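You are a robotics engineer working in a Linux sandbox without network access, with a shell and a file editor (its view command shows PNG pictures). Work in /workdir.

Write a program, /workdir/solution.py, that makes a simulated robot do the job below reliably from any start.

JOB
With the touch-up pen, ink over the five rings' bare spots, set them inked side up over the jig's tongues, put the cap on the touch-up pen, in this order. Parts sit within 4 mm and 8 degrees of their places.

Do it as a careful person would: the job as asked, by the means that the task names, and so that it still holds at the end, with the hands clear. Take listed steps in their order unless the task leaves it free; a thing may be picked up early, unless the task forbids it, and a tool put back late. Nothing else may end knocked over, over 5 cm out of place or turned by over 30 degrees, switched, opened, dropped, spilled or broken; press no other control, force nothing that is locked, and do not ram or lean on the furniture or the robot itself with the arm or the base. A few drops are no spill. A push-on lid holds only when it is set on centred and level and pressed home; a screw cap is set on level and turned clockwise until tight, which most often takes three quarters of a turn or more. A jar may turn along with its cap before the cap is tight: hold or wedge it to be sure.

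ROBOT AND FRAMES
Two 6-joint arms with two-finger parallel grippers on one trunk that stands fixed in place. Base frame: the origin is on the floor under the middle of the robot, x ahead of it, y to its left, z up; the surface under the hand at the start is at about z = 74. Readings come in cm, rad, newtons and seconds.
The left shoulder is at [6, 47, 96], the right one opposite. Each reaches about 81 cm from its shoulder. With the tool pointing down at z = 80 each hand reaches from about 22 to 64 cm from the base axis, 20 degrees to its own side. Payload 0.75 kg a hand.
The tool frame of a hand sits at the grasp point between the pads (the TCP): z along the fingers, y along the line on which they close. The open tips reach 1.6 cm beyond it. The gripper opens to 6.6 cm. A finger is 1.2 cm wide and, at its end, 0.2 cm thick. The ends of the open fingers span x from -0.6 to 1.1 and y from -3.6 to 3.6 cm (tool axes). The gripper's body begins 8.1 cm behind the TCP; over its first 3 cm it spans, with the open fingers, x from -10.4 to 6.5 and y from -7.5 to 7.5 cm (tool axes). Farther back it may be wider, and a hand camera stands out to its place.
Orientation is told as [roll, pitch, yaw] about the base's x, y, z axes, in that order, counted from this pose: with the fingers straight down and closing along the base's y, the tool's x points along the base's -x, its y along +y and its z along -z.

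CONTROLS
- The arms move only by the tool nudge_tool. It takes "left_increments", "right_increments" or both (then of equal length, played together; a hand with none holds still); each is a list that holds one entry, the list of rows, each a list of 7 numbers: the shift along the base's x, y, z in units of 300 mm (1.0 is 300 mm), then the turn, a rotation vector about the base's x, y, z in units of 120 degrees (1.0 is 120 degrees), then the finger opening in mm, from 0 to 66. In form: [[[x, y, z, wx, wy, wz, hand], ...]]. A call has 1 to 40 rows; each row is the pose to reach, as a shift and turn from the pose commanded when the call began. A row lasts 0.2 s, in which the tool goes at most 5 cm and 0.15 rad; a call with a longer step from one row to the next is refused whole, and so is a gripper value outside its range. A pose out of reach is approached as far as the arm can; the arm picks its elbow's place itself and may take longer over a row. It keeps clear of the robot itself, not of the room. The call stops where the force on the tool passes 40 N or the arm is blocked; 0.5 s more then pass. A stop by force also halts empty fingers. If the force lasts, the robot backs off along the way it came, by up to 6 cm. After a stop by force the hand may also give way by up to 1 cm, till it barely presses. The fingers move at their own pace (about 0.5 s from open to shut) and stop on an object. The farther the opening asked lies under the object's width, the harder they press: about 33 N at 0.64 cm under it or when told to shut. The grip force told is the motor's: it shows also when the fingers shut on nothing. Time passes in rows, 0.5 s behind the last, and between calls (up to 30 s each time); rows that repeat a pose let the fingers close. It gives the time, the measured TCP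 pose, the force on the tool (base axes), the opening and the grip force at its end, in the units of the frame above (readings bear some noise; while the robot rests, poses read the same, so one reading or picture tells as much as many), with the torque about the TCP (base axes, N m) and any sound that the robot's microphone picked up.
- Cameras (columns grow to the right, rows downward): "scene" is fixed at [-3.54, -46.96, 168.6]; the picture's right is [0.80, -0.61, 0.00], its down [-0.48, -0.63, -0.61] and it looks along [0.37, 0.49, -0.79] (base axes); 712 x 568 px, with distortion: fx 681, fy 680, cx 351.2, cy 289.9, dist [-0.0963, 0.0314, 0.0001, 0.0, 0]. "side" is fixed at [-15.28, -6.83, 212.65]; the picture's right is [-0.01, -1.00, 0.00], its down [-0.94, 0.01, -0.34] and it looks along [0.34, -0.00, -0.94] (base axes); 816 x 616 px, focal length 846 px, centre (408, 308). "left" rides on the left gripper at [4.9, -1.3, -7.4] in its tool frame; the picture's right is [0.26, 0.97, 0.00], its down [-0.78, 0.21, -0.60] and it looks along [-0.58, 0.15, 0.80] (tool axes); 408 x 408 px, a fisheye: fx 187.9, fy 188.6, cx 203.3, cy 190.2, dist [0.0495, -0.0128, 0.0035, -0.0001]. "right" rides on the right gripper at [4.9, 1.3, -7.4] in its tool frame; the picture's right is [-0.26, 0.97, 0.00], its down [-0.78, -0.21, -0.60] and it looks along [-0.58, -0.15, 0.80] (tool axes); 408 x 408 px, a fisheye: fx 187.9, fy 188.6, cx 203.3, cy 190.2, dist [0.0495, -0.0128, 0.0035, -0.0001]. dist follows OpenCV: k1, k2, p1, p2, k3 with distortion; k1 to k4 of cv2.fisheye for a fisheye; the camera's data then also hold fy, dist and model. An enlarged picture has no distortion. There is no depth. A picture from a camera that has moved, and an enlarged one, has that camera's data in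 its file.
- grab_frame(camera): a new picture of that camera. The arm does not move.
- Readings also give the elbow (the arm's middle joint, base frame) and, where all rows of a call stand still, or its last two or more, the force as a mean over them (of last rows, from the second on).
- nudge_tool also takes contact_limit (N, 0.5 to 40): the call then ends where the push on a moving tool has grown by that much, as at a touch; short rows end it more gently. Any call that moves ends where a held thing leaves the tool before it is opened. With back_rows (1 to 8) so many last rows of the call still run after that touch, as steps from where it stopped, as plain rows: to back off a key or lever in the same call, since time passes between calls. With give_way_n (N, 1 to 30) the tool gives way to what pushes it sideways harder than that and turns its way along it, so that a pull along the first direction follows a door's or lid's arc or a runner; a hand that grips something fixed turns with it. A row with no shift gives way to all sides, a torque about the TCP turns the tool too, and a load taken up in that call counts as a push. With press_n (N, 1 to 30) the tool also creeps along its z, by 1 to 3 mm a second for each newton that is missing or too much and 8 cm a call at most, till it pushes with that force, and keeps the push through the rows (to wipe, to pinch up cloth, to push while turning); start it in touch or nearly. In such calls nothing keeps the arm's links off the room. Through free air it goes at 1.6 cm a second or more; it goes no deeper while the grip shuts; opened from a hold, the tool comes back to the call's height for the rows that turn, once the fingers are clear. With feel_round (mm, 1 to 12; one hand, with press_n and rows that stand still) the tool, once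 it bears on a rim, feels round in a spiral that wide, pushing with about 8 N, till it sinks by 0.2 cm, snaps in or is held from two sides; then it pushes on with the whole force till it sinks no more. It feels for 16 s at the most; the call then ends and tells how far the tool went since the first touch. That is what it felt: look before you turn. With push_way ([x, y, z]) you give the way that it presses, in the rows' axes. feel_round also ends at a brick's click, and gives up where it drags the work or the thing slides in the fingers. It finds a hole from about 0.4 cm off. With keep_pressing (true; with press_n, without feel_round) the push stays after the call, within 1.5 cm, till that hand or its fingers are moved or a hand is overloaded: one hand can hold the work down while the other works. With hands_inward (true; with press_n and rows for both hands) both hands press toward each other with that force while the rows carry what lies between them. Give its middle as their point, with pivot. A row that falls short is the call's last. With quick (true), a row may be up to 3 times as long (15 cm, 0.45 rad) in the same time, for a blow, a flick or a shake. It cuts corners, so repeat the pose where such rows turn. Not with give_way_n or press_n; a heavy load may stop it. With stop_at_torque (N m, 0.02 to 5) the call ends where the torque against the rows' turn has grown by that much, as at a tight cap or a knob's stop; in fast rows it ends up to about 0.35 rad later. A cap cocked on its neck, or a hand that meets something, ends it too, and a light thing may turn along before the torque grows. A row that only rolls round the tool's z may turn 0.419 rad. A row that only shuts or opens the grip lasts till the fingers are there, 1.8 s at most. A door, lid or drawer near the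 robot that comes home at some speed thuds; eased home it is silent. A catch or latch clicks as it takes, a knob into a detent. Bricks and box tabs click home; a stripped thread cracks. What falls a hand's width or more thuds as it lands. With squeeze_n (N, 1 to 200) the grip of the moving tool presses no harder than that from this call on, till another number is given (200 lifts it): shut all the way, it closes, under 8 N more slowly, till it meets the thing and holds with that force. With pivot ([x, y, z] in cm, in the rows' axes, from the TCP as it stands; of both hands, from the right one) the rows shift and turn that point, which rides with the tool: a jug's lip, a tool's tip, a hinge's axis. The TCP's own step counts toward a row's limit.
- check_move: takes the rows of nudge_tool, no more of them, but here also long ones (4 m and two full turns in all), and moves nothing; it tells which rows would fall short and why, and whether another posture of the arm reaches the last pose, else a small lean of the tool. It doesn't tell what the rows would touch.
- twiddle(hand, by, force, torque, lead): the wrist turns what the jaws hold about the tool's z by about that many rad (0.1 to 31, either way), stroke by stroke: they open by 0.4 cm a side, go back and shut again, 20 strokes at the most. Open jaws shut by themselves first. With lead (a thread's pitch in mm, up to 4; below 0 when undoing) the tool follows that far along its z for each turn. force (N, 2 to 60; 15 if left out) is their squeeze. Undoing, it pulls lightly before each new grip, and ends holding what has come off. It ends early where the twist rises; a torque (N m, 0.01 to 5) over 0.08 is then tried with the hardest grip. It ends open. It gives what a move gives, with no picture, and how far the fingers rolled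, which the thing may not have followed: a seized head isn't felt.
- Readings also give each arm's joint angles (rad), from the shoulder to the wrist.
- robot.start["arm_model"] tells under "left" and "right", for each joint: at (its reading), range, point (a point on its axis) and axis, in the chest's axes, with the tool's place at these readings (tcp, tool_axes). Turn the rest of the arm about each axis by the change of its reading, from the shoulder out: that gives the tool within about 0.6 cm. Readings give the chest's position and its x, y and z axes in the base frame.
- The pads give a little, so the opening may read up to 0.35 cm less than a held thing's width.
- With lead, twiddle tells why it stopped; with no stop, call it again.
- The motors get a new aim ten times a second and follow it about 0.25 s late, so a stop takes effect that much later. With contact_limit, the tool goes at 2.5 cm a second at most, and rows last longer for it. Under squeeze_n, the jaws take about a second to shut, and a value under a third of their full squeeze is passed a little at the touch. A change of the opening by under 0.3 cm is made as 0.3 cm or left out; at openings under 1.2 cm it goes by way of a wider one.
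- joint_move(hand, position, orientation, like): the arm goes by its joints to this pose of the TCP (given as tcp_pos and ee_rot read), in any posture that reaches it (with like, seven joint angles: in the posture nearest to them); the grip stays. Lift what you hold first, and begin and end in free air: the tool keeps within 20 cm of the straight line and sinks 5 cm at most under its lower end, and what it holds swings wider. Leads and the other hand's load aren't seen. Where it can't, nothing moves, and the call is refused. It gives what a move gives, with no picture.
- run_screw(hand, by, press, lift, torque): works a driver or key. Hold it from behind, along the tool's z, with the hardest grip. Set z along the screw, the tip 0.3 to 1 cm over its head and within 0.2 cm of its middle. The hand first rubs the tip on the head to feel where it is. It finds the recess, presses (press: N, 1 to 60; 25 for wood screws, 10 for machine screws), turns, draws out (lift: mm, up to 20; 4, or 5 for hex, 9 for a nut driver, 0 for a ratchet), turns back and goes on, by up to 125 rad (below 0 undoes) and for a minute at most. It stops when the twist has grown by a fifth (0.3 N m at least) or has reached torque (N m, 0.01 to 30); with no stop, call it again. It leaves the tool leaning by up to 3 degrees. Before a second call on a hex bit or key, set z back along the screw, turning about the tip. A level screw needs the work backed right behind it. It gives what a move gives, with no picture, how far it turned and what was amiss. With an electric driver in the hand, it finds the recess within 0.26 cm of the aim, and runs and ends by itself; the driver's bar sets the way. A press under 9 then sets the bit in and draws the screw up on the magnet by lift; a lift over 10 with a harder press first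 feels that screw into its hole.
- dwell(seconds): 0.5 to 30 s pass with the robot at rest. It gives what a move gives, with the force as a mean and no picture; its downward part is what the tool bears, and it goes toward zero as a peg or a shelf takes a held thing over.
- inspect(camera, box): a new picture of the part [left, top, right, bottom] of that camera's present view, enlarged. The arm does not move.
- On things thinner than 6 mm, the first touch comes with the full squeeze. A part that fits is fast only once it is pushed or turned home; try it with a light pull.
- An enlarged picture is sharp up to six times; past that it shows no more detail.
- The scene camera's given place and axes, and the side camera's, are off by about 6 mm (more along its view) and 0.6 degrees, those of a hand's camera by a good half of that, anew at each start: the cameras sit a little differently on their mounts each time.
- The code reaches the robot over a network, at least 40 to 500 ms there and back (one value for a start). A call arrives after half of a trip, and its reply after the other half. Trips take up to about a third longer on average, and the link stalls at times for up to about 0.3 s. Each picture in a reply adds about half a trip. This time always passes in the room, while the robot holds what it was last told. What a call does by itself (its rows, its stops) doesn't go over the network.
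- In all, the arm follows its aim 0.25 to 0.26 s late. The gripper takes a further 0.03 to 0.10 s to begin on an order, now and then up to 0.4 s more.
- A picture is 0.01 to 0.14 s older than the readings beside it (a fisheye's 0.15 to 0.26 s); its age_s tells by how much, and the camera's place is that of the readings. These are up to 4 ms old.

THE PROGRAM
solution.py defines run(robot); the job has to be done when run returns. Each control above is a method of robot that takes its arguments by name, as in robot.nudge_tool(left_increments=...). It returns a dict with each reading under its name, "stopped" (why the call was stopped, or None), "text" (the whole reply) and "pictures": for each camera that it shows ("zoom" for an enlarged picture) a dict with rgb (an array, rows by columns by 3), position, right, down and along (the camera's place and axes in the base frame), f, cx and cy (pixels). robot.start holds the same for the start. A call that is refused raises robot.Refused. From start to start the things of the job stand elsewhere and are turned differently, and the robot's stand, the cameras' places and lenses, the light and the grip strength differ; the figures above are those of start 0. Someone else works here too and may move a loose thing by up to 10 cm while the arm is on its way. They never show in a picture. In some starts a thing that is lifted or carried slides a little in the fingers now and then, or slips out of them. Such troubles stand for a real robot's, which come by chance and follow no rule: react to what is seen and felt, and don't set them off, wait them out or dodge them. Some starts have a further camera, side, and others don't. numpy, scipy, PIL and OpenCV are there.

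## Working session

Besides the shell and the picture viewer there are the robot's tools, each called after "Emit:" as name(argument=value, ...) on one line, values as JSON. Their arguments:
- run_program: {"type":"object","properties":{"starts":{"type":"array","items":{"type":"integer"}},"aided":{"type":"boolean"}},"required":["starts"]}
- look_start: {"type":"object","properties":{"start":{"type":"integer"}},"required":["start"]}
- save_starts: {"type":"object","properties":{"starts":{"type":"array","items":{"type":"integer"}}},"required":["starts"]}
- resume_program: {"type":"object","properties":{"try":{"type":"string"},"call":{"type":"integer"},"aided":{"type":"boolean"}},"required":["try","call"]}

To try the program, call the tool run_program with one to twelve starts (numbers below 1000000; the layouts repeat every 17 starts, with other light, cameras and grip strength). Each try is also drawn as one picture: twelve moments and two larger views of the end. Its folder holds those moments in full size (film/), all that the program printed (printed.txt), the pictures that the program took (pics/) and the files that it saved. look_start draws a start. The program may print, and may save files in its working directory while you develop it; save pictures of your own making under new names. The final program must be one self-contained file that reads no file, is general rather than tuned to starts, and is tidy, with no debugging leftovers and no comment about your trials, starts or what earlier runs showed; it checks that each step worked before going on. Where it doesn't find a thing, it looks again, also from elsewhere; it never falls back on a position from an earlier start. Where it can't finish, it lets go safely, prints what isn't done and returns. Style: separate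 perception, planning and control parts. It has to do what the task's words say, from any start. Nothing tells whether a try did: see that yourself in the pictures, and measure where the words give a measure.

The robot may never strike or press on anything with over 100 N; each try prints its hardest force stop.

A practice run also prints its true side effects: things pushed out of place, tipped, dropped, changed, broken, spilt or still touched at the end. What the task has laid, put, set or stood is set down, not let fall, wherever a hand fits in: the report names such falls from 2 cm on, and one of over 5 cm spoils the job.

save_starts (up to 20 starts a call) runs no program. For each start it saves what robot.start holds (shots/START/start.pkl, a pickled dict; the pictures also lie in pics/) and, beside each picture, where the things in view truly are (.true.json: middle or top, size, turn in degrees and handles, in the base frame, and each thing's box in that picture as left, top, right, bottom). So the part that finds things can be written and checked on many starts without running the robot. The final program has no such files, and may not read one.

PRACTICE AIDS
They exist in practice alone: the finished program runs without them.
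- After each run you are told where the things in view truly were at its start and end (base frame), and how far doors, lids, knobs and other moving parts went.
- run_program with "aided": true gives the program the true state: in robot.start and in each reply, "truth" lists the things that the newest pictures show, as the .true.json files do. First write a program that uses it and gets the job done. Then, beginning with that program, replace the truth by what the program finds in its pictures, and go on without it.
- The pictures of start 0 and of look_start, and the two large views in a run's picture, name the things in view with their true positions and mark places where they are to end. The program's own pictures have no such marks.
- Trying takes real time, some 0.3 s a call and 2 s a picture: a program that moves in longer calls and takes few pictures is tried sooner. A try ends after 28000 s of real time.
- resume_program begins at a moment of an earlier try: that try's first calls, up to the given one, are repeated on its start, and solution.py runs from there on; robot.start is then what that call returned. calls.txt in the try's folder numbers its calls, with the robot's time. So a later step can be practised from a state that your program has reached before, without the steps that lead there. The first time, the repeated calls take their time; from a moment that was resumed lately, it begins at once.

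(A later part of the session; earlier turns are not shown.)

```bash
cd /workdir; cat src/a_geometry.py; cat src/c_planning.py
```

```text
"""Ink five rings, set them over the drying jig's tongues, cap the pen.

Lengths are in cm and angles in rad; poses are 4 x 4 matrices. The parts below are
geometry, perception, planning, control and the job itself.
"""
import copy
import itertools
from dataclasses import dataclass, field

import cv2
import numpy as np
from scipy.ndimage import gaussian_filter1d, map_coordinates
from scipy.optimize import least_squares, linear_sum_assignment
from scipy.spatial.transform import Rotation

# ======================================================================================
# Geometry
# ======================================================================================

TABLE = 74.0
UP = np.array([0.0, 0.0, 1.0])
JOINTS = [0, 1, 3, 4, 5, 6]
LEVERS = np.array([60, 60, 45, 28, 28, 26])
HANDS = ("left", "right")
WORK_AREA = np.array([(17.0, -56.0), (76.0, 62.0)])


def unit(v):
    return v / (np.linalg.norm(v, axis=-1, keepdims=True) + 1e-12)


def wrap(angle):
    return (angle + np.pi) % (2 * np.pi) - np.pi


def rot_y(a):
    c, s = np.cos(a), np.sin(a)
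    return np.array([[c, 0, s], [0, 1, 0], [-s, 0, c]])


def rot_z(a):
    c, s = np.cos(a), np.sin(a)
    return np.array([[c, -s, 0], [s, c, 0], [0, 0, 1]])


def turn(vector):
    return cv2.Rodrigues(np.array(vector, float))[0]


def turn_vector(matrix):
    return Rotation.from_matrix(matrix).as_rotvec()


def pose(position=(0, 0, 0), axes=np.eye(3)):
    out = np.eye(4)
    out[:3, :3], out[:3, 3] = axes, position
    return out


def flat_pose(x, y, yaw, z=TABLE):
    return pose((x, y, z), rot_z(yaw))


def levelled(p):
    return flat_pose(*p[:2, 3], yaw_of(p), p[2, 3])


def inverse(p):
    return pose(-p[:3, :3].T @ p[:3, 3], p[:3, :3].T)


def apply(p, points):
    return np.asarray(points, float) @ p[:3, :3].T + p[:3, 3]


def shifted(p, shift):
    return pose(p[:3, 3] + shift, p[:3, :3])


def raised(p, height):
    return shifted(p, height * UP)


def nudged(p, step):
    """The pose shifted by step[:3] and turned about its own origin by step[3:]."""
    return pose(p[:3, 3] + step[:3], turn(step[3:]) @ p[:3, :3])


def difference(a, b):
    """The step for which nudged(b, step) is a."""
    return np.r_[a[:3, 3] - b[:3, 3], turn_vector(a[:3, :3] @ b[:3, :3].T)]


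def yaw_of(p):
    return np.arctan2(p[1, 0], p[0, 0])


def distance(a, b):
    """Level distance between two poses."""
    return np.linalg.norm(a[:2, 3] - b[:2, 3])


def box_corners(low, high):
    return np.array(list(itertools.product(*zip(low, high))), float)


def in_work_area(point):
    return bool(np.all((point[:2] > WORK_AREA[0]) & (point[:2] < WORK_AREA[1])))


def tool_axes(yaw, tilt):
    """Fingers down, leaning by tilt toward the heading yaw, away from the camera."""
    return rot_z(yaw) @ rot_y(np.pi - tilt)


class Chain:
    """Kinematics of one arm, as its motors read it."""

    def __init__(self, model, chest):
        points = np.array(model["point"], float)[JOINTS] + chest
        mirror = np.sign(model["axis"][0][2])
        self.signs = np.array([mirror, 1, 1, mirror, 1, mirror])
        at = self.angles(model["at"])
        upper = points[2] - points[1]
        self.limits = np.sort(np.array(model["range"])[JOINTS] * self.signs[:, None])
        self.shoulder = points[1]
        self.upper = np.linalg.norm(upper)
        self.fore = np.linalg.norm(points[4] - points[2])
        self.hand = np.linalg.norm(np.array(model["tcp"]) + chest - points[4])
        self.bend = np.arctan2((rot_z(-at[0]) @ upper)[0], upper[2]) - at[1]

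    def angles(self, readings):
        return np.array(readings, float)[JOINTS] * self.signs

    def links(self, q):
        """Elbow, wrist and tool pose."""
        waist = rot_z(q[0])
        fore = waist @ rot_y(q[1] + q[2])
        axes = fore @ rot_z(q[3]) @ rot_y(q[4]) @ rot_z(q[5])
        elbow = self.shoulder + self.upper * (waist @ rot_y(q[1] + self.bend))[:, 2]
        wrist = elbow + self.fore * fore[:, 2]
        return elbow, wrist, pose(wrist + self.hand * axes[:, 2], axes)

    def forward(self, q):
        return self.links(q)[2]

    def solve(self, tool):
        """Joint angles with the elbow up and the wrist bent down, or None."""
        reach = tool[:3, 3] - self.hand * tool[:3, 2] - self.shoulder
        span = np.linalg.norm(reach)
        cosine = (span**2 - self.upper**2 - self.fore**2) / (2 * self.upper * self.fore)
        if abs(cosine) >= 1:
            return None
        fold = np.arccos(cosine)
        waist = np.arctan2(reach[1], reach[0])
        lead = np.arctan2(self.fore * np.sin(fold), self.upper + self.fore * cosine)
        upper = np.arccos(reach[2] / span) - lead
        m = (rot_z(waist) @ rot_y(upper + fold)).T @ tool[:3, :3]
        return np.array([waist, upper - self.bend, fold + self.bend,
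                         np.arctan2(m[1, 2], m[0, 2]), np.arccos(np.clip(m[2, 2], -1, 1)),
                         np.arctan2(m[2, 1], -m[2, 0])])


class Calibration:
    """Where the tool and its camera truly are at given joint readings.

    The unknowns are the joints' zero errors, the shoulder's place, the camera's mount and the
    place of the jig. They are fitted to sightings of the jig, which is screwed down.
    """

    SPREAD = np.r_[0.025, 0.01, 0.01, [0.06] * 3, [1.2] * 3, [0.4] * 3, [0.006] * 3, 20, 20, 1]
    NOISE = np.diag(np.r_[0.05, 0.05, 0.06, 0.003, 0.003, 0.002] ** 2)

    def __init__(self, chain, mount):
        self.chain, self.given_mount = chain, mount
        self.reset(None)

    def reset(self, jig):
        """Start afresh; a given jig stays where it is and so ties this arm to the other."""
        self.sightings, self.tips = [], None
        self.first_jig = jig
        self.spread = self.SPREAD * np.r_[[1] * 15, [1 if jig is None else 1e-4] * 3]
        self.adopt(np.zeros(18))

    def adopt(self, values):
        self.values = values
        self.mount = nudged(self.given_mount, values[9:15])

    @property
    def jig(self):
        return nudged(self.first_jig, np.r_[self.values[15:17], 0, 0, 0, self.values[17]])

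    def tool(self, q):
        return shifted(self.chain.forward(q + self.values[:6]), self.values[6:9])

    def camera(self, q):
        return self.tool(q) @ self.mount

    def solve(self, tool):
        q = self.chain.solve(shifted(tool, -self.values[6:9]))
        return None if q is None else q - self.values[:6]

    def learn_jig(self, q, seen, covariance):
        """Add a sighting of the jig, made with the present values."""
        if self.first_jig is None:
            self.first_jig = flat_pose(*seen[:2, 3], yaw_of(seen))
        weight = np.linalg.inv(np.linalg.cholesky(covariance + self.NOISE))
        self.sightings.append((q, inverse(self.camera(q)) @ seen, weight))
        self.refit()

    def learn_tips(self, point, seen):
        """Add where a point of the tool frame was seen, in that frame, with the present values."""
        self.tips = point, apply(inverse(self.mount), seen)
        self.refit()

    def refit(self):
        def residuals(values):
            self.adopt(values)
            parts = [w @ difference(self.camera(q) @ local, self.jig) for q, local, w in self.sightings]
            if self.tips:
                parts.append((apply(self.mount, self.tips[1]) - self.tips[0]) / 0.01)
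            return np.concatenate(parts + [values / self.spread])

        self.adopt(least_squares(residuals, self.values, x_scale=self.spread, loss="soft_l1",
                                 f_scale=2.0, max_nfev=20, ftol=1e-4).x)
from b_perception import *  # DEV


# ======================================================================================
# Planning
# ======================================================================================

@dataclass(eq=False)
class Part:
    """What is known of one ring."""
    pose: np.ndarray
    spot: np.ndarray = None
    tongue: int = None
    inked: bool = False
    seated: bool = False


@dataclass(eq=False)
class Room:
    """What is known of the things on the table."""
    jig: np.ndarray = None
    holder: np.ndarray = None
    pen_stands: bool = True
    rings: list = field(default_factory=list)

    def seat(self, tongue):
        return self.jig @ pose(Jig.TONGUES[tongue] + Jig.REST * UP)

    def open_table(self, place):
        """Whether a loose thing can lie there, and not just seem to in a picture of what stands behind."""
        x, y, _ = apply(inverse(self.jig), place[:3, 3])
        on_jig = abs(x) < Jig.HALF[0] and abs(y) < Jig.HALF[1]
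        return not on_jig and -56 < y < 54 and x < (18 if abs(y) > Jig.HALF[1] else 9)

    def boxes(self):
        """Obstacles as (name, frame, low corner, high corner)."""
        base = np.eye(4)
        boxes = [("table", base, (0, -200, 0), (200, 200, TABLE)),
                 ("platform", base, (-30, -66, 0), (17.5, 66, 84))]
        if self.holder is None:
            boxes.append(("unseen", base, (0, -200, 0), (200, 200, TABLE + Pen.LENGTH + 2)))
        else:
            boxes += [("holder", self.holder, *block) for block in Holder.BLOCKS]
            boxes.append(("holder", self.holder, Holder.SOCKET - (1, 1, 0), Holder.SOCKET + (1, 1, 4.2)))
            if self.pen_stands:
                boxes.append(("pen", self.holder, Holder.HOLE - (1.4, 1.4, 0), Holder.HOLE + (1.4, 1.4, 15)))
        if self.jig is None:
            return boxes + [("behind", base, (56, -200, 0), (200, 200, 102))]
        row = np.array([1.0, Jig.TONGUES[0, 1] + Jig.SHOULDER[1], Jig.TOP[2]])
        boxes += [("jig", self.jig, (*-Jig.HALF, 0), (*Jig.HALF, Jig.HEIGHT)),
                  ("jig", self.jig, row * (-1, -1, 0), row),
                  ("behind", self.jig @ pose((5.5, 0, 0), rot_y(0.34)), (0, -26, 0), (20, 35, 29)),
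                  ("behind", self.jig, (14, -200, 0), (200, 200, 9)),
                  ("behind", self.jig, (-60, 54, 0), (200, 200, 18))]
        return boxes + [(ring, ring.pose, Ring.CORNERS[0], Ring.CORNERS[-1]) for ring in self.rings]


def body_points():
    """Points on the surfaces of the gripper's rail, slides, core and two camera brackets."""
    points = []
    for low, high in (((-2.4, -7.6, -11.2), (2.4, 7.6, -7.6)), ((-2.4, -6.4, -7.6), (3.2, 6.4, -6.2)),
                      ((-4.0, -3.8, -20.0), (4.0, 3.8, -8.0)), ((-11.3, -2.5, -15.0), (-4.0, 2.5, -8.4)),
                      ((4.0, -2.8, -10.0), (6.5, 2.8, -7.0))):
        lines = [np.linspace(a, b, int((b - a) / 2.6) + 2) for a, b in zip(low, high)]
        grid = np.stack(np.meshgrid(*lines, indexing="ij"), -1)
        shell = np.ones(grid.shape[:3], bool)
        shell[1:-1, 1:-1, 1:-1] = False
        points.append(grid[shell])
    return np.concatenate(points)


def finger_points(opening):
    slices = np.stack([finger_corners(opening, side).reshape(3, 4, 3) for side in (-1, 1)], 1)
    return np.concatenate([np.linspace(slices[0], slices[1], 6), slices[2:]]).reshape(-1, 3)


def ring_points(grip):
    return apply(grip, [(x, y, 0) for x in (-1.6, 0.15, 1.9) for y in (-2.7, -0.9, 0.9, 2.7)])


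def pen_points(grip):
    return apply(grip, [(x, y, z) for x, y in box_corners((-0.5, -0.5), (0.5, 0.5)) for z in range(-1, 15, 2)])


def pen_pose(point, grip, heading, lean=0.0):
    """The tool pose that has the nib's end at a point and the pen leaning so far from upright."""
    axes = tool_axes(heading, Pen.lean(grip) + lean)
    return pose(point - axes @ grip[:3, 3], axes)


def ring_grips():
    """Ways to hold a ring, as (cost, the ring's pose in the tool frame, the opening to come in with)."""
    grips = []
    for quarter, degrees in itertools.product(range(4), (-12, 0, 15, 28, 38, 47)):
        axes = tool_axes(quarter * np.pi / 2, np.radians(degrees))
        bite = Fingers.TIPS + (np.clip(degrees / 20, -1, 1) * 0.45, 0, 0)
        lowest = min((axes @ (x, 0, Fingers.REACH))[2] for x in (Fingers.BACK, Fingers.FRONT))
        position = np.r_[(0.165 if quarter % 2 else 0.1, 0) - (axes @ bite)[:2], -lowest]
        cost = ((degrees - 5) / 32)**2 + (0 if quarter % 2 else 0.3)
        grips.append((cost, inverse(pose(position, axes)), 52.0 if quarter % 2 else 66.0))
    return grips


HEADINGS = np.radians(np.arange(-180, 180, 12))


class Planner:
    """Chooses tool poses and ways between them for one arm."""

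    BODY = body_points()
    GRIPS = ring_grips()

    def __init__(self, room, model):
        self.room, self.model = room, model

    def strain(self, tool):
        """How awkward a pose is for the arm; infinite if it can't be held safely."""
        q = self.model.solve(tool)
        if q is None:
            return np.inf
        low, high = self.model.chain.limits.T
        if np.any((q < low + 0.04) | (q > high - 0.04)) or q[2] < 0.42 or q[4] < 0.25 or abs(q[3]) > 1.9:
            return np.inf
        terms = np.array([max(q[1] - high[1] + 0.16, 0) / 0.08, max(0.85 - q[2], q[2] - 2.3, 0) / 0.3,
                          q[3] / 2, max(0.6 - q[4], 0) / 0.25, q[5] / 3])
        return terms @ terms

    def gauge(self, opening, load=None, touching=()):
        """A function that tells each obstacle's spare distance from the arm at given angles.

        Fingers and load may touch what is named in touching.
        """
        boxes = [box for box in self.room.boxes() if not (box[0] == "pen" and "pen" in touching)]
        names = [box[0] for box in boxes]
        frames, low, high = (np.array([box[k] for box in boxes], float) for k in (1, 2, 3))
        fine = finger_points(opening / 10) if load is None else np.r_[finger_points(opening / 10), load]
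        hand = np.r_[fine, self.BODY]
        pads = np.tile(np.r_[[0.25] * len(fine), [0.9] * len(self.BODY), [5.0] * 9], (len(boxes), 1))
        pads[[name in touching for name in names], :len(fine)] = -np.inf

        def spare(q):
            elbow, wrist, tool = self.model.chain.links(q + self.model.values[:6])
            points = np.r_[apply(tool, hand), np.linspace(elbow, wrist, 9)] + self.model.values[6:9]
            local = (points - frames[:, None, :3, 3]) @ frames[:, :3, :3]
            out = np.maximum(low[:, None] - local, local - high[:, None])
            return (np.linalg.norm(np.maximum(out, 0), axis=2) + np.minimum(out.max(2), 0) - pads).min(1)

        return spare, np.array([name == "behind" for name in names])

    def crowding(self, tool, gauge):
        """Cost of being near things; what stands behind the jig is only roughly known."""
        spare, rough = gauge
        room = spare(self.model.solve(tool))
        if room[~rough].min() < 0:
            return np.inf
        return 0.6 * np.maximum(1.2 - room[~rough], 0).max() + 0.8 * np.maximum(1 - room[rough], 0).max()

    def choose(self, options, opening, load=None, touching=()):
        """Of the options (cost, tool poses that must all be possible), the best and its whole cost."""
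        gauge = self.gauge(opening, load, touching)
        rough = [cost + max(self.strain(tool) for tool in tools) for cost, tools in options]
        best, choice = np.inf, None
        for k in np.argsort(rough):
            if rough[k] >= best:
                break
            cost = rough[k] + max(self.crowding(tool, gauge) for tool in options[k][1])
            if cost < best:
                best, choice = cost, options[k][1]
        return best, choice

    def lifted(self, tool, height):
        """Joint angles for the tool at no less than a height, drawn in if the reach asks for it."""
        inward = unit((self.model.chain.shoulder - tool[:3, 3]) * (1, 1, 0))
        for step in range(8):
            q = self.model.solve(shifted(raised(tool, max(height - tool[2, 3], 0)), step * inward))
            if q is not None and q[2] > 0.4 and abs(q[3]) < 2.0:
                return q
        return None

    def route(self, start, goal, opening, load=None):
        """Joint waypoints to the goal: the lowest way that keeps clear, or else the clearest."""
        spare, _ = self.gauge(opening, load)
        needed = np.minimum(np.minimum(spare(start), spare(goal)) - 0.3, 2.2)
        tools = [self.model.tool(q) for q in (start, goal)]
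        top = max(tool[2, 3] for tool in tools)
        ways = [[goal]]
        for height in top + np.array([0, 3, 6, 10, 15, 20, 26]):
            ends = [self.lifted(tool, height) for tool in tools]
            if height < 115 and all(q is not None for q in ends):
                middle = self.model.tool(np.mean(ends, axis=0))
                inward = unit((self.model.chain.shoulder - middle[:3, 3]) * (1, 1, 0))
                bend = self.lifted(shifted(middle, 8 * inward), height)
                ways += [[*ends, goal]] + ([] if bend is None else [[ends[0], bend, ends[1], goal]])
        best, choice = -np.inf, None
        for way in ways:
            samples = [q for a, b in zip([start] + way, way)
                       for q in np.linspace(a, b, int(np.abs((b - a) * LEVERS).max() / 1.5) + 2)]
            margin = min((spare(q) - needed).min() for q in samples)
            if margin >= 0:
                return way
            if margin > best:
                best, choice = margin, way
        return choice if best > -1.5 else None

    def overlook(self, target, heading, tilt, back, height):
        """The possible tool pose nearest to one whose camera stands so far back and above a target."""
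        axes = tool_axes(heading, tilt)
        eye = target + rot_z(heading) @ (-back, 0, height)
        inward = unit((self.model.chain.shoulder - eye) * (1, 1, 0))
        options = [(0.3 * abs(step) + 0.3 * rise, [pose(eye + step * inward + rise * UP - axes @ self.model.mount[:3, 3], axes)])
                   for step in np.arange(-4, 22, 2) for rise in (0, 3, 6, 10)]
        _, tools = self.choose(options, 66.0)
        return tools and tools[0]

    def viewpoint(self, target, away, opening, load=None, slant=0.0):
        """Cost and tool pose for looking at a point from about that far and that slant from above."""
        ahead = -0.1 if load is None else 0.2
        options = []
        for yaw, tilt, far in itertools.product(HEADINGS, np.radians([0, 15, 30, 45]), away * np.array([1, 1.3, 1.7])):
            axes = tool_axes(yaw, tilt)
            local = self.model.mount[:3, 3] + far * np.array([np.sin(ahead), 0, np.cos(ahead)])
            cost = ((tilt - ahead - slant) / 0.5)**2 + 2 * (far / away - 1)
            options.append((cost, [pose(target - axes @ local, axes)]))
        cost, tools = self.choose(options, opening, load)
        return cost, tools and tools[0]

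    def nib_on(self, ring, grip):
        """Cost and tool pose that stand the pen, held with this grip, on a ring's place."""
        options = []
        for yaw, lean in itertools.product(HEADINGS, np.radians([0, 10, 20])):
            tool = pen_pose(ring[:3, 3] + Ring.THICK * UP, grip, yaw, lean)
            options.append(((lean / 0.15)**2, [tool, raised(tool, 3.0), shifted(tool, rot_z(yaw) @ (2.5, 0, 2))]))
        cost, tools = self.choose(options, 12.0, pen_points(grip), ("table", *self.room.rings))
        return cost, tools and tools[0]

    def pen_heading(self, grip, feet, liked=None):
        """Cost and heading, from the holder's, with which the pen can go in and out at these feet."""
        options, holder = [], self.room.holder
        for yaw in HEADINGS if liked is None else liked + HEADINGS:
            tools = [pen_pose(apply(holder, foot), grip, yaw_of(holder) + yaw) for foot in feet]
            cost = 0 if liked is None else (wrap(yaw - liked) / 0.2)**2
            options.append((cost, tools + [raised(tool, 8.5) for tool in tools] + [tools[0] @ pose((0, 0, -8))]))
        cost, tools = self.choose(options, 44.0, None, ("pen",))
        return cost, tools and wrap(np.arctan2(-tools[0][0, 1], tools[0][1, 1]) - yaw_of(holder))

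    def ring_at(self, place, grip, opening, touching, leans=(0,)):
        """Cost and tool pose that have a ring, held with this grip, at a place."""
        options = []
        axis = unit(np.cross(UP, self.model.chain.shoulder - place[:3, 3]))
        for lean in np.radians(leans):
            tool = nudged(place, np.r_[0, 0, 0, lean * axis]) @ inverse(grip)
            options.append(((lean / 0.08)**2, [tool, raised(tool, 3.0)]))
        cost, tools = self.choose(options, opening, None, touching)
        return cost, tools and tools[0]

    def ring_costs(self, place, touching, leans=(0,)):
        """The cost of each grip on a ring at a place."""
        return np.array([cost / 2 + self.ring_at(place, grip, opening, touching, leans)[0]
                         for cost, grip, opening in self.GRIPS])


def stroke_over(points, outward):
    """The two ends of a pen stroke along a bare patch; it runs outward, where the nib lightens."""
    middle = points.mean(0)
    along = np.r_[np.linalg.eigh(np.cov(points[:, :2].T))[1][:, 1], 0]
    along *= np.sign(along @ outward) or 1
    reach = (points - middle) @ along
    return middle + along * min(reach.min() + 0.12, 0), middle + along * max(reach.max() - 0.06, 0.04)


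def free_places(room, ring):
    """Level poses on the open table before the jig, with a cost for being near other things."""
    places = []
    for x, y in itertools.product((-8.5, -11.5, -15, -18.5), range(-45, 46, 3)):
        place = room.jig @ pose((x, y, 0))
        gap = min([distance(place, other.pose) for other in room.rings if other is not ring and not other.seated]
                  + [distance(place, room.holder) - 4.5])
        if place[0, 3] > 24 and gap > 6.8:
            places += [(0.3 * max(10 - gap, 0), place @ pose(axes=rot_z(k * np.pi / 4))) for k in range(8)]
    return places


def plan_carry(room, planners, ring, pen_planner=None):
    """The next carry of a ring, as (planner, grip number, place or None for its tongue).

    Without pen_planner the ring goes straight to its tongue if one grip suits both places; else
    it goes to a place from which it can. With pen_planner that place is one that the pen reaches.
    """
    here = [p.ring_costs(ring.pose, ("table", ring)) for p in planners]
    seat = [p.ring_costs(room.seat(ring.tongue), ("jig",), SEAT_LEANS) for p in planners]
    plans = []
    if pen_planner is None:
        plans = [(a[k] + b[k], p, k, None) for p, a, b in zip(planners, here, seat) for k in range(len(a))]

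    def cheapest(costs, place):
        """Rough best (cost, planner, grip number) for handling the ring at a place as well."""
        return min(((c[k] + p.strain(place @ inverse(p.GRIPS[k][1])), p, k) for p, c in zip(planners, costs)
                    for k in np.argsort(c)[:5] if c[k] < np.inf), key=lambda e: e[0], default=(np.inf, None, None))

    if min((plan[0] for plan in plans), default=np.inf) > DETOUR:
        rough = []
        for crowded, place in free_places(room, ring):
            first, second = cheapest(here, place), cheapest(seat, place)
            onward = second[0]
            if pen_planner:
                stretch = np.linalg.norm((place[:3, 3] - pen_planner.model.chain.shoulder)[:2])
                onward = min(onward, DETOUR + 4) / 2 + max(stretch - 56, 0) / 3
            rough.append((crowded + first[0] + onward + distance(place, ring.pose) / 60, first, second, place))
        rough = sorted((entry for entry in rough if entry[0] < np.inf), key=lambda entry: entry[0])
        for cost, (_, planner, k), (_, next_planner, next_k), place in rough:
            cost += planner.ring_at(place, *planner.GRIPS[k][1:], ("table", ring))[0]
            if pen_planner:
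                cost += 3 * pen_planner.nib_on(place, PEN_GRIP)[0]
            else:
                cost += next_planner.ring_at(place, *planner.GRIPS[next_k][1:], ("table", ring))[0]
            if cost < np.inf:
                plans.append((cost + DETOUR, planner, k, place))
            if sum(plan[3] is not None for plan in plans) >= 12:
                break
    best = min(plans, key=lambda plan: plan[0], default=(np.inf,))
    return best[1:] if best[0] < np.inf else None


SEAT_LEANS = (0, 3, 6, 9)
DETOUR = 4.0
PEN_GRIP = Pen.in_fingers(np.radians(30), 8.4)
```

```bash
cd /workdir; cat src/b_perception.py
```

```text
from a_geometry import *  # DEV


# ======================================================================================
# Perception
# ======================================================================================

def given_camera(picture):
    """The camera's pose as the robot reads it."""
    axes = np.array([picture[name] for name in ("right", "down", "along")], float).T
    return pose(picture["position"], Rotation.from_matrix(axes).as_matrix())


def finger_corners(opening, side, margin=0.0):
    """Corners of a hull round one finger, in the tool frame."""
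    slices = ((1.6 + margin, -0.3, 0.8, 0.2), (-3.3, -1.1, 3.0, 2.4), (-6.5, -1.3, 3.2, 2.6))
    return np.array([(x, side * (opening / 2 + y), z) for z, low, high, thick in slices
                     for x in (low - margin, high + margin) for y in (-margin, thick + margin)])


class View:
    """A hand camera's picture, whole or enlarged, and the pose it was taken from."""

    def __init__(self, picture, q, tool, mount, opening):
        self.rgb = picture["rgb"].astype(np.float32)
        self.grey = self.rgb.mean(2)
        self.focal = np.array([picture["f"], picture.get("fy", picture["f"])])
        self.centre = np.array([picture["cx"], picture["cy"]])
        self.fisheye = np.array(picture["dist"]) if picture.get("model") == "fisheye" else None
        self.q, self.tool, self.mount, self.opening = q, tool, mount, opening
        self.camera = tool @ mount
        self.clear = self.inside_lens()
        for side in (-1, 1):
            tip, middle, root = apply(tool, finger_corners(opening, side, 0.12)).reshape(3, 4, 3)
            slices = np.r_[np.linspace(tip, middle, 5), [root]]
            for pair in zip(slices, slices[1:]):
                self.clear[self.cover(np.concatenate(pair))] = 0

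    @property
    def eye(self):
        return self.camera[:3, 3]

    def seen_from(self, tool, mount=None):
        """The same picture with another idea of where it was taken."""
        view = copy.copy(self)
        view.tool, view.mount = tool, self.mount if mount is None else mount
        view.camera = tool @ view.mount
        return view

    def without(self, corners):
        """The same picture with the hull of some points left out."""
        view = copy.copy(self)
        view.clear = self.clear * ~self.cover(corners)
        return view

    def project(self, points):
        local = (np.asarray(points, float) - self.eye) @ self.camera[:3, :3]
        if self.fisheye is None:
            return local[..., :2] / np.maximum(local[..., 2:], 0.1) * self.focal + self.centre
        off = np.linalg.norm(local[..., :2], axis=-1)
        angle = np.minimum(np.arctan2(off, local[..., 2]), 1.7)
        radius = angle * np.polyval(np.r_[self.fisheye[::-1], 1], angle**2)
        return local[..., :2] * (radius / (off + 1e-9))[..., None] * self.focal + self.centre

    def rays(self, pixels):
        xy = (np.asarray(pixels, float) - self.centre) / self.focal
        depth = np.ones(xy.shape[:-1] + (1,))
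        if self.fisheye is not None:
            angle = radius = np.linalg.norm(xy, axis=-1, keepdims=True) + 1e-9
            for _ in range(6):
                angle = radius / np.polyval(np.r_[self.fisheye[::-1], 1], angle**2)
            xy, depth = xy * np.sin(angle) / radius, np.cos(angle)
        return unit(np.concatenate([xy, depth], -1)) @ self.camera[:3, :3].T

    def on_level(self, pixels, height):
        rays = self.rays(pixels)
        return self.eye + rays * (height - self.eye[2]) / np.minimum(rays[..., 2:], -1e-3)

    def cover(self, corners):
        """Which pixels the hull of some points covers."""
        mix = np.linspace(0, 1, 5)[:, None, None, None]
        pixels = self.project(mix * corners[:, None] + (1 - mix) * corners).reshape(-1, 2)
        hull = cv2.convexHull(np.clip(pixels, -4000, 4000).astype(np.int32))
        return cv2.fillConvexPoly(np.zeros(self.grey.shape, np.uint8), hull, 1) > 0

    def inside_lens(self):
        """1 where the picture shows neither the lens's rim nor the gripper's body."""
        mask = np.pad(np.ones(np.array(self.grey.shape) - 6, np.uint8), 3)
        if self.fisheye is not None:
            v, u = np.indices(mask.shape)
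            across, down = (u - self.centre[0]) / self.focal[0], (v - self.centre[1]) / self.focal[1]
            mask[(np.hypot(across, down) > 1.08) | (down > 0.7)] = 0
        return mask

    def sample(self, image, pixels, order=1):
        return map_coordinates(image, [pixels[..., 1] - 0.5, pixels[..., 0] - 0.5],
                               order=order, mode="nearest")

    def shows(self, points):
        return self.sample(self.clear, self.project(points), 0) > 0

    def warp(self, image, points):
        """The image at a grid of points in the room."""
        pixels = np.clip(self.project(points) - 0.5, -9999, 9999).astype(np.float32)
        return cv2.remap(image, pixels[..., 0], pixels[..., 1], cv2.INTER_LINEAR)


@dataclass
class Edges:
    """Points on a thing's visible edges, the edges' directions and their brighter sides."""
    points: np.ndarray
    along: np.ndarray
    bright: np.ndarray

    @staticmethod
    def line(a, b, count, bright, trim=0.15):
        a, b = np.array(a, float), np.array(b, float)
        along = unit(b - a)
        points = np.linspace(a + trim * along, b - trim * along, count)
        return Edges(points, np.tile(along, (count, 1)), np.tile(np.array(bright, float), (count, 1)))

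    @staticmethod
    def join(parts):
        return Edges(*(np.concatenate([getattr(p, name) for p in parts])
                       for name in ("points", "along", "bright")))

    def where(self, keep):
        return Edges(self.points[keep], self.along[keep], self.bright[keep])


@dataclass
class Fit:
    """A fitted pose, the share and number of its edges found in place, and how well they fit."""
    pose: np.ndarray
    score: float = 0.0
    count: int = 0
    misfit: float = np.inf
    covariance: np.ndarray = None


def behind_box(points, eye, low, high):
    """Which points a box hides from the eye."""
    sight = eye - points + 1e-9
    a, b = (np.array(low) - points) / sight, (np.array(high) - points) / sight
    enter, leave = np.minimum(a, b).max(1), np.maximum(a, b).min(1)
    return (enter < leave) & (leave > 0.004) & (enter < 1)


def find_edges(view, image, edges, place, width):
    """Search across each edge in view for the step in brightness that belongs to it."""
    edges = edges.where(view.shows(apply(place, edges.points)))
    pixels = view.project(apply(place, edges.points))
    along = unit(view.project(apply(place, edges.points + 0.02 * edges.along)) - pixels)
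    normal = np.stack([-along[:, 1], along[:, 0]], 1)
    toward = view.project(apply(place, edges.points + 0.02 * edges.bright)) - pixels
    sign = np.sign((toward * normal).sum(1))[:, None]
    steps = np.arange(-width - 2, width + 2.01, 0.5)
    line = pixels[:, None] + steps[:, None] * normal[:, None]
    profile = sum(view.sample(image, line + k * along[:, None]) for k in (-1.5, 0, 1.5)) / 3
    slope = 2 * gaussian_filter1d(profile, 1.6, axis=1, order=1, mode="nearest")
    slope = np.where(sign == 0, np.abs(slope), slope * sign) * view.sample(view.clear, line, 0)
    best = 3 + (slope * np.exp(-0.35 * (steps / width) ** 2))[:, 3:-3].argmax(1)
    index = np.arange(len(best))
    for _ in range(2):
        around = np.stack([slope[index, best + k] for k in (-1, 0, 1)], 1)
        best = np.clip(best + around.argmax(1) - 1, 1, len(steps) - 2)
    a, b, c = (slope[index, best + k] for k in (-1, 0, 1))
    offset = steps[best] + 0.5 * np.clip(0.5 * (a - c) / np.minimum(a - 2 * b + c, -1e-6), -1, 1)
    return edges.points, pixels + offset[:, None] * normal, normal, b


def search_widths(view, place, slack):
    """Narrowing search widths in pixels for a thing that may be slack from its place."""
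    pixels = slack * view.focal[0] / np.linalg.norm(view.eye - place[:3, 3])
    return [width for width in (32, 20, 12, 7, 4) if width < 1.3 * pixels] + [2.5, 2]


def align(views, outline, place, spread, widths, channel=lambda view: view.grey, weakest=2.5):
    """Move a thing's pose till its outline lies on the edges in the views.

    outline(eye, width) gives the edges as seen from a point of the thing's frame; spread
    says how far the pose may be off, per axis of nudged(); widths are search widths in pixels.
    """
    guess, spread = place, np.maximum(spread, 1e-6)
    for width in widths:
        found, expected = [], 0
        for view in views:
            edges = outline(apply(inverse(place), view.eye), width)
            points, pixels, normal, strength = find_edges(view, channel(view), edges, place, width)
            keep = strength > weakest
            found.append((view, points[keep], pixels[keep], normal[keep]))
            expected += len(points)
        if sum(len(f[1]) for f in found) < 12:
            return Fit(guess)

        def misses(p):
            return np.concatenate([((view.project(apply(p, points)) - pixels) * normal).sum(1)
                                   for view, points, pixels, normal in found])

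        scale = max(0.5, 0.2 * width)
        for _ in range(6):
            miss = misses(place)
            slopes = np.stack([misses(nudged(place, 1e-4 * e)) - miss for e in np.eye(6)], 1) / 1e-4
            weighted = slopes.T / (scale**2 + miss**2) / 4
            information = weighted @ slopes + np.diag(spread**-2.0)
            pull = weighted @ miss + difference(place, guess) / spread**2
            place = nudged(place, -np.linalg.solve(information, pull))
    miss = np.minimum(np.abs(misses(place)), width)
    good = int((miss < 0.5 * width).sum())
    misfit = (miss.sum() + width * (expected - len(miss))) / expected
    return Fit(place, good / expected, good, misfit, np.linalg.inv(information))


def search(view, image, shape, height, yaws, step, share=0.97):
    """Level poses at which a flat dark shape matches the picture, with their match, best first.

    shape(x, y) tells which points are dark and which are to be compared at all.
    """
    reach = 1.4 * (view.eye[2] - height)
    low = np.maximum(view.eye[:2] - reach, WORK_AREA[0])
    high = np.minimum(view.eye[:2] + reach, WORK_AREA[1])
    if (high - low).min() < 8:
        return []
    x, y = np.meshgrid(np.arange(low[0], high[0], step), np.arange(low[1], high[1], step))
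    grid = np.stack([x, y, np.full_like(x, height)], -1)
    valid = view.warp(view.clear.astype(np.float32), grid) > 0.99
    if valid.sum() < 200:
        return []
    blur = 0.4 * step * view.focal[0] / (view.eye[2] - height)
    flat = view.warp(cv2.GaussianBlur(image, (0, 0), blur), grid)
    dark = (1 - flat / np.percentile(flat[valid], 75)) * valid
    u, v = np.meshgrid(*[np.arange(-96, 97) * step] * 2)
    matches = []
    for yaw in yaws:
        inside, compared = shape(np.cos(yaw) * u + np.sin(yaw) * v, np.cos(yaw) * v - np.sin(yaw) * u)
        box = np.ix_(compared.any(1), compared.any(0))

        def total(picture, mask):
            return cv2.filter2D(picture.astype(np.float32), -1, mask[box].astype(np.float32),
                                borderType=cv2.BORDER_CONSTANT)

        count, ones = np.maximum(total(valid, compared), 1), total(valid, inside)
        mean = total(dark, compared) / count
        variance = np.maximum(total(dark**2, compared) - count * mean**2, 0) + count * 0.06**2
        scale = np.sqrt(np.maximum(ones - ones**2 / count, 1) * variance)
        matches.append((total(dark, inside) - ones * mean) / scale * (count > share * compared.sum()))
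    best, which = np.max(matches, 0), np.argmax(matches, 0)
    peaks = (best >= cv2.dilate(best, np.ones((21, 21)))) & (best > 0.45)
    found = [(m, flat_pose(*p[:2], yaws[k])) for m, p, k in zip(best[peaks], grid[peaks], which[peaks])]
    return sorted(found, key=lambda entry: -entry[0])


class Jig:
    """The drying jig. Its frame lies on the table: y along the plate, the label toward -x."""

    HALF = np.array([3.787, 20.525])
    HEIGHT, BEVEL = 0.695, 0.26
    LABEL = (-3.571, -2.249, 9.508)
    TONGUES = np.array([(0.145, 7.6 * k, 0.0) for k in (2, 1, 0, -1, -2)])
    TOP = np.array([0.511, 1.556, 3.016])
    SHOULDER = np.array([0.754, 1.801, 2.646])
    REST = 1.78

    @classmethod
    def outline(cls, eye, width):
        parts = []
        near, far, half = cls.LABEL
        for side in (-1, 1):
            for axis, count in ((0, 50), (1, 12)):
                angle = np.arctan2(cls.HALF[axis] - eye[axis] * side, eye[2])
                middle = cls.BEVEL if angle < 0 else cls.HEIGHT - cls.BEVEL
                ends = np.full((2, 3), middle + cls.BEVEL * np.sin(angle))
                ends[:, axis] = side * (cls.HALF[axis] - cls.BEVEL * (1 - np.cos(angle)))
                ends[:, 1 - axis] = -cls.HALF[1 - axis], cls.HALF[1 - axis]
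                parts.append(Edges.line(*ends, count, side * np.eye(3)[axis], 0.4))
            y, x = side * half, far if side > 0 else near
            parts.append(Edges.line((near, y, cls.HEIGHT), (far, y, cls.HEIGHT), 5, (0, -side, 0)))
            parts.append(Edges.line((x, -half, cls.HEIGHT), (x, half, cls.HEIGHT), 24, (-side, 0, 0)))
            for foot in cls.TONGUES if width < 5 else ():
                a, b = foot + cls.TOP * (side, side, 1), foot + cls.TOP * (side, -side, 1)
                parts.append(Edges.line(a, b, 7, (-side, 0, 0)))
                parts.append(Edges.line(a, foot + cls.TOP * (-side, side, 1), 4, (0, -side, 0)))
        edges = Edges.join(parts)
        hidden = np.zeros(len(edges.points), bool)
        for foot in cls.TONGUES:
            for size in (cls.TOP - 0.03, cls.SHOULDER - 0.08):
                hidden |= behind_box(edges.points, eye, foot - size * (1, 1, 0), foot + size)
        return edges.where(~hidden)

    @classmethod
    def shape(cls, x, y):
        near, far, half = cls.LABEL
        label = (x > near) & (x < far) & (np.abs(y) < half)
        plate, surround = ((np.abs(x) < cls.HALF[0] + rim) & (np.abs(y) < cls.HALF[1] + rim) for rim in (0, 2))
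        return plate & ~label, surround

    @classmethod
    def fit(cls, view, place, spread, widths):
        return align([view], cls.outline, place, spread, widths, lambda v: v.rgb[..., 0])

    @classmethod
    def detect(cls, view, guesses=()):
        """The best fit from the guesses and the likely places, for a camera that may be degrees off."""
        yaws = np.radians(np.arange(-30, 31, 3))
        found = search(view, view.rgb[..., 0], cls.shape, TABLE + cls.HEIGHT, yaws, 0.4, 0.8)
        fits = [cls.fit(view, place @ pose((0, slide, 0)), np.r_[[3] * 3, [0.1] * 3], (16, 10, 6, 4, 2.5, 2))
                for place in [*guesses, *(place for _, place in found[:2])] for slide in (0, -3.5, 3.5)]
        return max([Fit(None)] + [fit for fit in fits if fit.count > 100], key=lambda fit: fit.score)


class Fingers:
    """The open fingertips, in the tool frame."""

    BACK, FRONT, REACH = -0.23, 0.75, 1.6
    TIPS = np.array([(BACK + FRONT) / 2, 0, REACH])

    @classmethod
    def locate(cls, view):
        """The tool's pose as the picture shows it."""
        def outline(eye, width):
            parts = []
            for side in (-1, 1):
                y = side * view.opening / 2
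                back, front = np.array([cls.BACK, y, cls.REACH]), np.array([cls.FRONT, y, cls.REACH])
                outer = front + (0, side * 0.2, 0)
                parts += [Edges.line(back, front, 10, UP, 0.12),
                          Edges.line(back, back + (-0.19, 0, -1.0), 8, (-1, 0, 0)),
                          Edges.line(outer, outer + (0.18, side * 0.47, -1.0), 8, (1, 0, 0))]
            return Edges.join(parts)

        view = copy.copy(view)
        view.clear = view.inside_lens()
        return align([view], outline, view.tool, np.r_[[0.5] * 3, [0.004] * 3], (30, 16, 8, 4, 2, 2))


def rounded_rim(points, outward, radius, eye, height):
    """Silhouette of an upright wall whose upper and lower edges are rounded."""
    sight = eye - points - (0, 0, height / 2)
    angle = np.arctan2(-(sight * outward).sum(1), sight[:, 2])[:, None]
    middle = np.where(angle < 0, radius, height - radius)
    return points - outward * radius * (1 - np.cos(angle)) + UP * (middle + radius * np.sin(angle))


class Ring:
    """A ring. Its frame lies under the middle of its hole, x toward the bowed bar."""

    THICK, OUTER_ROUND, INNER_ROUND = 0.509, 0.247, 0.19
    HOLE = np.array([0.821, 1.892])
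    HALF_OUTLINE = np.array([
        (-1.602, 0), (-1.594, 0.801), (-1.577, 1.602), (-1.549, 2.208), (-1.428, 2.498),
        (-1.206, 2.657), (-0.9, 2.697), (-0.2, 2.635), (0.502, 2.573), (1.063, 2.502),
        (1.441, 2.328), (1.717, 1.98), (1.844, 1.408), (1.905, 0.701), (1.931, 0)])
    SPOTS = np.array([(1.4, -0.5), (0.05, 2.25), (-1.2, -0.95), (0.15, -2.35), (-1.22, 0.7)])
    CORNERS = box_corners((-1.6, -2.7, 0), (1.9, 2.7, THICK))

    @classmethod
    def outline(cls, eye, width):
        loop = np.r_[cls.HALF_OUTLINE, cls.HALF_OUTLINE[-2::-1] * (1, -1)]
        hole = cls.HOLE * np.array([(-1, -1), (1, -1), (1, 1), (-1, 1), (-1, -1)])
        parts = []
        for corners, radius, trim in ((loop, cls.OUTER_ROUND, 0.1), (hole, cls.INNER_ROUND, 0.3)):
            corners = np.c_[corners, np.zeros(len(corners))]
            edges = Edges.join([Edges.line(a, b, int(np.linalg.norm(b - a) / 0.25) + 1,
                                           np.cross(UP, unit(b - a)), trim)
                                for a, b in zip(corners, corners[1:])])
            edges.points = rounded_rim(edges.points, edges.bright, radius, eye, cls.THICK)
            parts.append(edges)
        return Edges.join(parts)

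    @classmethod
    def shape(cls, x, y):
        outer, surround = ((np.abs(x) / (1.8 + rim))**4 + (np.abs(y) / (2.75 + rim))**4 < 1 for rim in (0, 0.8))
        return outer & ((np.abs(x) > 0.75) | (np.abs(y) > 1.8)), surround

    @classmethod
    def fit(cls, view, place, slack=0.5, tilt=0.01):
        """Fit a ring about slack from the given pose, and tilted from it by about tilt."""
        spread = np.r_[slack, slack, 0.2, tilt, tilt, slack / 4]
        return align([view], cls.outline, place, spread, search_widths(view, place, slack), lambda v: v.rgb[..., 2])

    @classmethod
    def track(cls, view, place, slack, tilt=0.01):
        """The best of the fits with narrow and wide searches."""
        return max((cls.fit(view, place, s, tilt) for s in (slack / 2, slack, 2 * slack)), key=lambda fit: fit.score)

    @classmethod
    def detect(cls, view, height=TABLE):
        """Fits of all rings in the picture, each turned the way that suits its bowed bar."""
        fits = []
        yaws = np.radians(np.arange(0, 180, 12))
        for _, place in search(view, view.grey, cls.shape, height + cls.THICK / 2, yaws, 0.2)[:8]:
            ways = [raised(place, height - TABLE) @ pose(axes=rot_z(a)) @ pose((-0.15, 0, 0)) for a in (0, np.pi)]
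            fits.append(min((cls.fit(view, way, 0.35) for way in ways), key=lambda fit: fit.misfit))
        return [fit for fit in fits if fit.score > 0.7]

    @classmethod
    def bare_metal(cls, view, place, brightness=0.5):
        """Points of the ring's top that show bright, in its frame, and the area each stands for."""
        step = 0.025
        x, y = np.meshgrid(np.arange(-2.6, 2.9, step), np.arange(-3.6, 3.6, step))
        local = np.stack([x, y, np.full_like(x, cls.THICK)], -1)
        loop = np.r_[cls.HALF_OUTLINE, cls.HALF_OUTLINE[-2::-1] * (1, -1)]
        body = cv2.fillPoly(np.zeros(x.shape, np.uint8), [np.int32((loop - local[0, 0, :2]) / step + 0.5)], 1)
        around = cv2.distanceTransform(1 - body, cv2.DIST_L2, 3) * step > 0.6
        body[(np.abs(x) < cls.HOLE[0]) & (np.abs(y) < cls.HOLE[1])] = 0
        top = cv2.distanceTransform(body, cv2.DIST_L2, 5) * step > 0.14
        grid = apply(place, local)
        grey, seen = view.warp(view.grey, grid), view.warp(view.clear, grid) > 0
        if not (top & seen).any() or not (around & seen).any():
            return local[:0, 0], step**2
        coating, table = np.median(grey[top & seen]), np.median(grey[around & seen])
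        return local[top & seen & (grey > coating + brightness * (table - coating))], step**2

    @classmethod
    def spot(cls, view, place):
        """The middle of the bare spot in the ring's frame, or None."""
        points, area = cls.bare_metal(view, place)
        if not len(points):
            return None
        near = np.linalg.norm(points[::5, None] - points, axis=2) < 0.35
        patch = points[near[near.sum(1).argmax()]]
        return patch.mean(0) if len(patch) * area > 0.015 else None


def woodiness(view):
    """How much redder than blue each pixel is, whatever its brightness."""
    red, blue = view.rgb[..., 0], view.rgb[..., 2]
    return 200 * (red - blue) / (red + blue + 30)


class Holder:
    """The wooden pen holder. Its frame lies under its middle, x toward the high end."""

    HALF = np.array([5.5, 2.985])
    STEP, HIGH, LOW = 0.51, 6.63, 2.2
    HOLE, SOCKET = np.array([3.0, 0, 0.6]), np.array([-3.0, 0, 0.5])
    CAP_LENGTH = 4.1
    CORNERS = box_corners((*-HALF, 0), (*HALF, HIGH))
    BLOCKS = np.array([[(-HALF[0], -HALF[1], 0), (*HALF, LOW)], [(STEP, -HALF[1], 0), (*HALF, HIGH)]])

    @classmethod
    def outline(cls, eye, width):
        length, half = cls.HALF
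        side_view = np.array([(-length, 0, 0), (length, 0, 0), (length, 0, cls.HIGH),
                              (cls.STEP, 0, cls.HIGH), (cls.STEP, 0, cls.LOW), (-length, 0, cls.LOW)])
        across = np.array([0, 1.0, 0])
        normals = np.cross(across, unit(np.roll(side_view, -1, 0) - side_view))
        parts = []
        for k, (a, b) in enumerate(zip(side_view, np.roll(side_view, -1, 0))):
            lines = [(a - half * across, a + half * across, normals[k - 1])]
            lines += [(a + s * half * across, b + s * half * across, s * across) for s in (-1, 1)]
            for start, end, other in lines:
                if (normals[k] @ (eye - start)) * (other @ (eye - start)) < 0:
                    parts.append(Edges.line(start, end, 16, -normals[k] - other, 0.3))
        edges = Edges.join(parts)
        on_wood = [behind_box(edges.points, toward, low + 0.03, high - 0.03)
                   for low, high in cls.BLOCKS for toward in (eye, 2 * edges.points - eye)]
        return edges.where(~np.any(on_wood, axis=0))

    @classmethod
    def fit(cls, view, place, slack=0.5):
        spread = np.r_[slack, slack, 0.2, 0.005, 0.005, slack / 6]
        return align([view], cls.outline, place, spread, search_widths(view, place, slack), woodiness, 1.5)

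    @classmethod
    def detect(cls, view):
        """The best fit among the wood-coloured patches in the picture."""
        tone = cv2.GaussianBlur(woodiness(view), (0, 0), 1.2)
        wood = (tone > np.median(tone[view.clear > 0]) + 25) & (view.clear > 0)
        count, labels, stats, middles = cv2.connectedComponentsWithStats(wood.astype(np.uint8))
        fits = [Fit(None)]
        for k in range(1, count):
            middle = view.on_level(middles[k], TABLE + 2.8)
            area = stats[k, cv2.CC_STAT_AREA] * (np.linalg.norm(middle - view.eye) / view.focal[0])**2
            if not (30 < area < 160 and in_work_area(middle)):
                continue
            patch, guesses = labels == k, []
            for yaw in np.radians(np.arange(0, 360, 15)):
                place = flat_pose(*middle[:2], yaw) @ pose((-1, 0, 0))
                cover = np.any([view.cover(apply(place, box_corners(*b))) for b in cls.BLOCKS], 0) & (view.clear > 0)
                guesses.append(((cover & patch).sum() / (cover | patch).sum(), place))
            guesses.sort(key=lambda guess: -guess[0])
            for overlap, place in guesses[:3]:
                for way in (place, place @ pose((2, 0, 0), rot_z(np.pi))) if overlap > 0.5 else ():
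                    fits.append(cls.fit(view, way, 1.3))
        return min(fits, key=lambda fit: fit.misfit if fit.count > 70 else np.inf)

    @classmethod
    def holds(cls, view, place, foot, heights):
        """Whether something black stands over the hole or the socket at these heights."""
        line = apply(place, foot + np.linspace(*heights, 12)[:, None] * UP)
        top = apply(place, [(x, y, cls.HIGH) for x in (1.2, 3, 4.8) for y in (-2.2, 2.2)])
        red = view.rgb[..., 0]
        return np.median(view.sample(red, view.project(line))) < 0.55 * np.median(view.sample(red, view.project(top)))


class Pen:
    """The touch-up pen. Its frame lies at the nib's end, z toward the rear."""

    LENGTH, RADIUS, BALL = 14.1, 0.6, 0.138
    NIB = np.array([0, 0, BALL])
    NOSE = np.array([(0.2, 0.166), (0.747, 0.241), (1.0, 0.315), (1.5, 0.421), (2.0, 0.465), (2.6, 0.453)])
    BAND = (3.316, 3.534)
    CORNERS = np.array([(r * np.cos(a), r * np.sin(a), z) for a in np.arange(8) * np.pi / 4
                        for r, z in ((0.2, -0.02), (0.26, 0.6), (0.52, 1.6), (0.7, 3.2), (0.75, 9.0))])
    HULL = box_corners((-1, -1, -0.9), (1, 1, 9))

    @classmethod
    def outline(cls, eye, width):
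        facing, off = unit(eye * (1, 1, 0)), np.linalg.norm(eye[:2])
        across = np.cross(UP, facing)

        def outward(angles):
            return np.cos(angles)[:, None] * facing + np.sin(angles)[:, None] * across

        sight = unit(eye - cls.NIB)
        angles = np.linspace(-1.3, 1.3, 14)[:, None]
        out = np.cos(angles) * np.cross(sight, across) * np.sign(np.cross(across, sight)[2]) + np.sin(angles) * across
        parts = [Edges(cls.NIB + cls.BALL * out, np.cross(sight, out), out)]
        for z, radius, bright, count in ((cls.NOSE[1, 0], cls.NOSE[1, 1], 1, 8),
                                         (cls.BAND[0], cls.RADIUS, -1, 16), (cls.BAND[1], cls.RADIUS, 1, 16)):
            out = outward(np.linspace(-1.1, 1.1, count))
            parts.append(Edges(radius * out + z * UP, np.cross(UP, out), np.tile(bright * UP, (count, 1))))
        barrel = np.array([(cls.BAND[1] + 0.2, cls.RADIUS), (6.5, cls.RADIUS)])
        for profile in (cls.NOSE, barrel):
            for (z0, r0), (z1, r1) in zip(profile, profile[1:]):
                cosine = (r0 + (r1 - r0) / (z1 - z0) * (eye[2] - z0)) / off
                for out in outward(np.arccos(cosine) * np.array([-1, 1])) if abs(cosine) < 0.9 else ():
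                    parts.append(Edges.line(r0 * out + z0 * UP, r1 * out + z1 * UP, int((z1 - z0) / 0.2) + 2,
                                            out * (z1 <= cls.NOSE[1, 0]), 0.08))
        return Edges.join(parts)

    @classmethod
    def in_fingers(cls, lean, slide, aside=0.0):
        """The pen's pose in the tool frame when it leans so far from the fingers' direction."""
        axes = rot_y(lean + np.pi)
        return pose(axes @ (aside, 0, -slide), axes)

    @staticmethod
    def lean(grip):
        return np.arctan2(-grip[0, 2], -grip[2, 2])

    @classmethod
    def track(cls, view, grip, slack=0.3):
        """Fit the held pen in the tool frame, about slack from the given pose."""
        view = view.seen_from(np.eye(4))
        spread = np.r_[slack, slack / 2, slack, 0.015, slack / 8, 1e-4]
        return align([view], cls.outline, grip, spread, search_widths(view, grip, slack), weakest=1.5)

    @classmethod
    def detect_held(cls, view, lean):
        """Search the plane between the fingers for the black nib and band."""
        local = view.seen_from(np.eye(4))
        grey = np.log(cv2.GaussianBlur(view.grey, (0, 0), view.focal[0] / 300) + 10)
        band = np.mean(cls.BAND)
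        marks = np.array([(0, 0, 0.35), (0, 0, 1.3), (0, 0, -0.5), (0, 0.5, 0.3), (0, -0.5, 0.3)]
                         + [(-0.55, y, band + z) for z in (0, -0.55, 0.55) for y in (-0.2, 0.2)])
        grips = [cls.in_fingers(lean + a, slide, aside) for a in np.radians(np.arange(-30, 31, 0.75))
                 for slide in np.arange(5, 12.5, 0.12) for aside in (-0.6, 0, 0.6)]
        values = local.sample(grey, local.project(np.array([apply(g, marks) for g in grips])))
        nib = values[:, 1:5].min(1) - values[:, 0]
        stripe = values[:, 7:].min(1) - values[:, 5:7].max(1)
        order = np.argsort(-(np.minimum(nib, 0.7) + np.minimum(stripe, 0.7) + 0.2 * (nib + stripe)))
        return max((cls.track(view, grips[k], 0.5) for k in order[:24:4]), key=lambda fit: fit.score)
```

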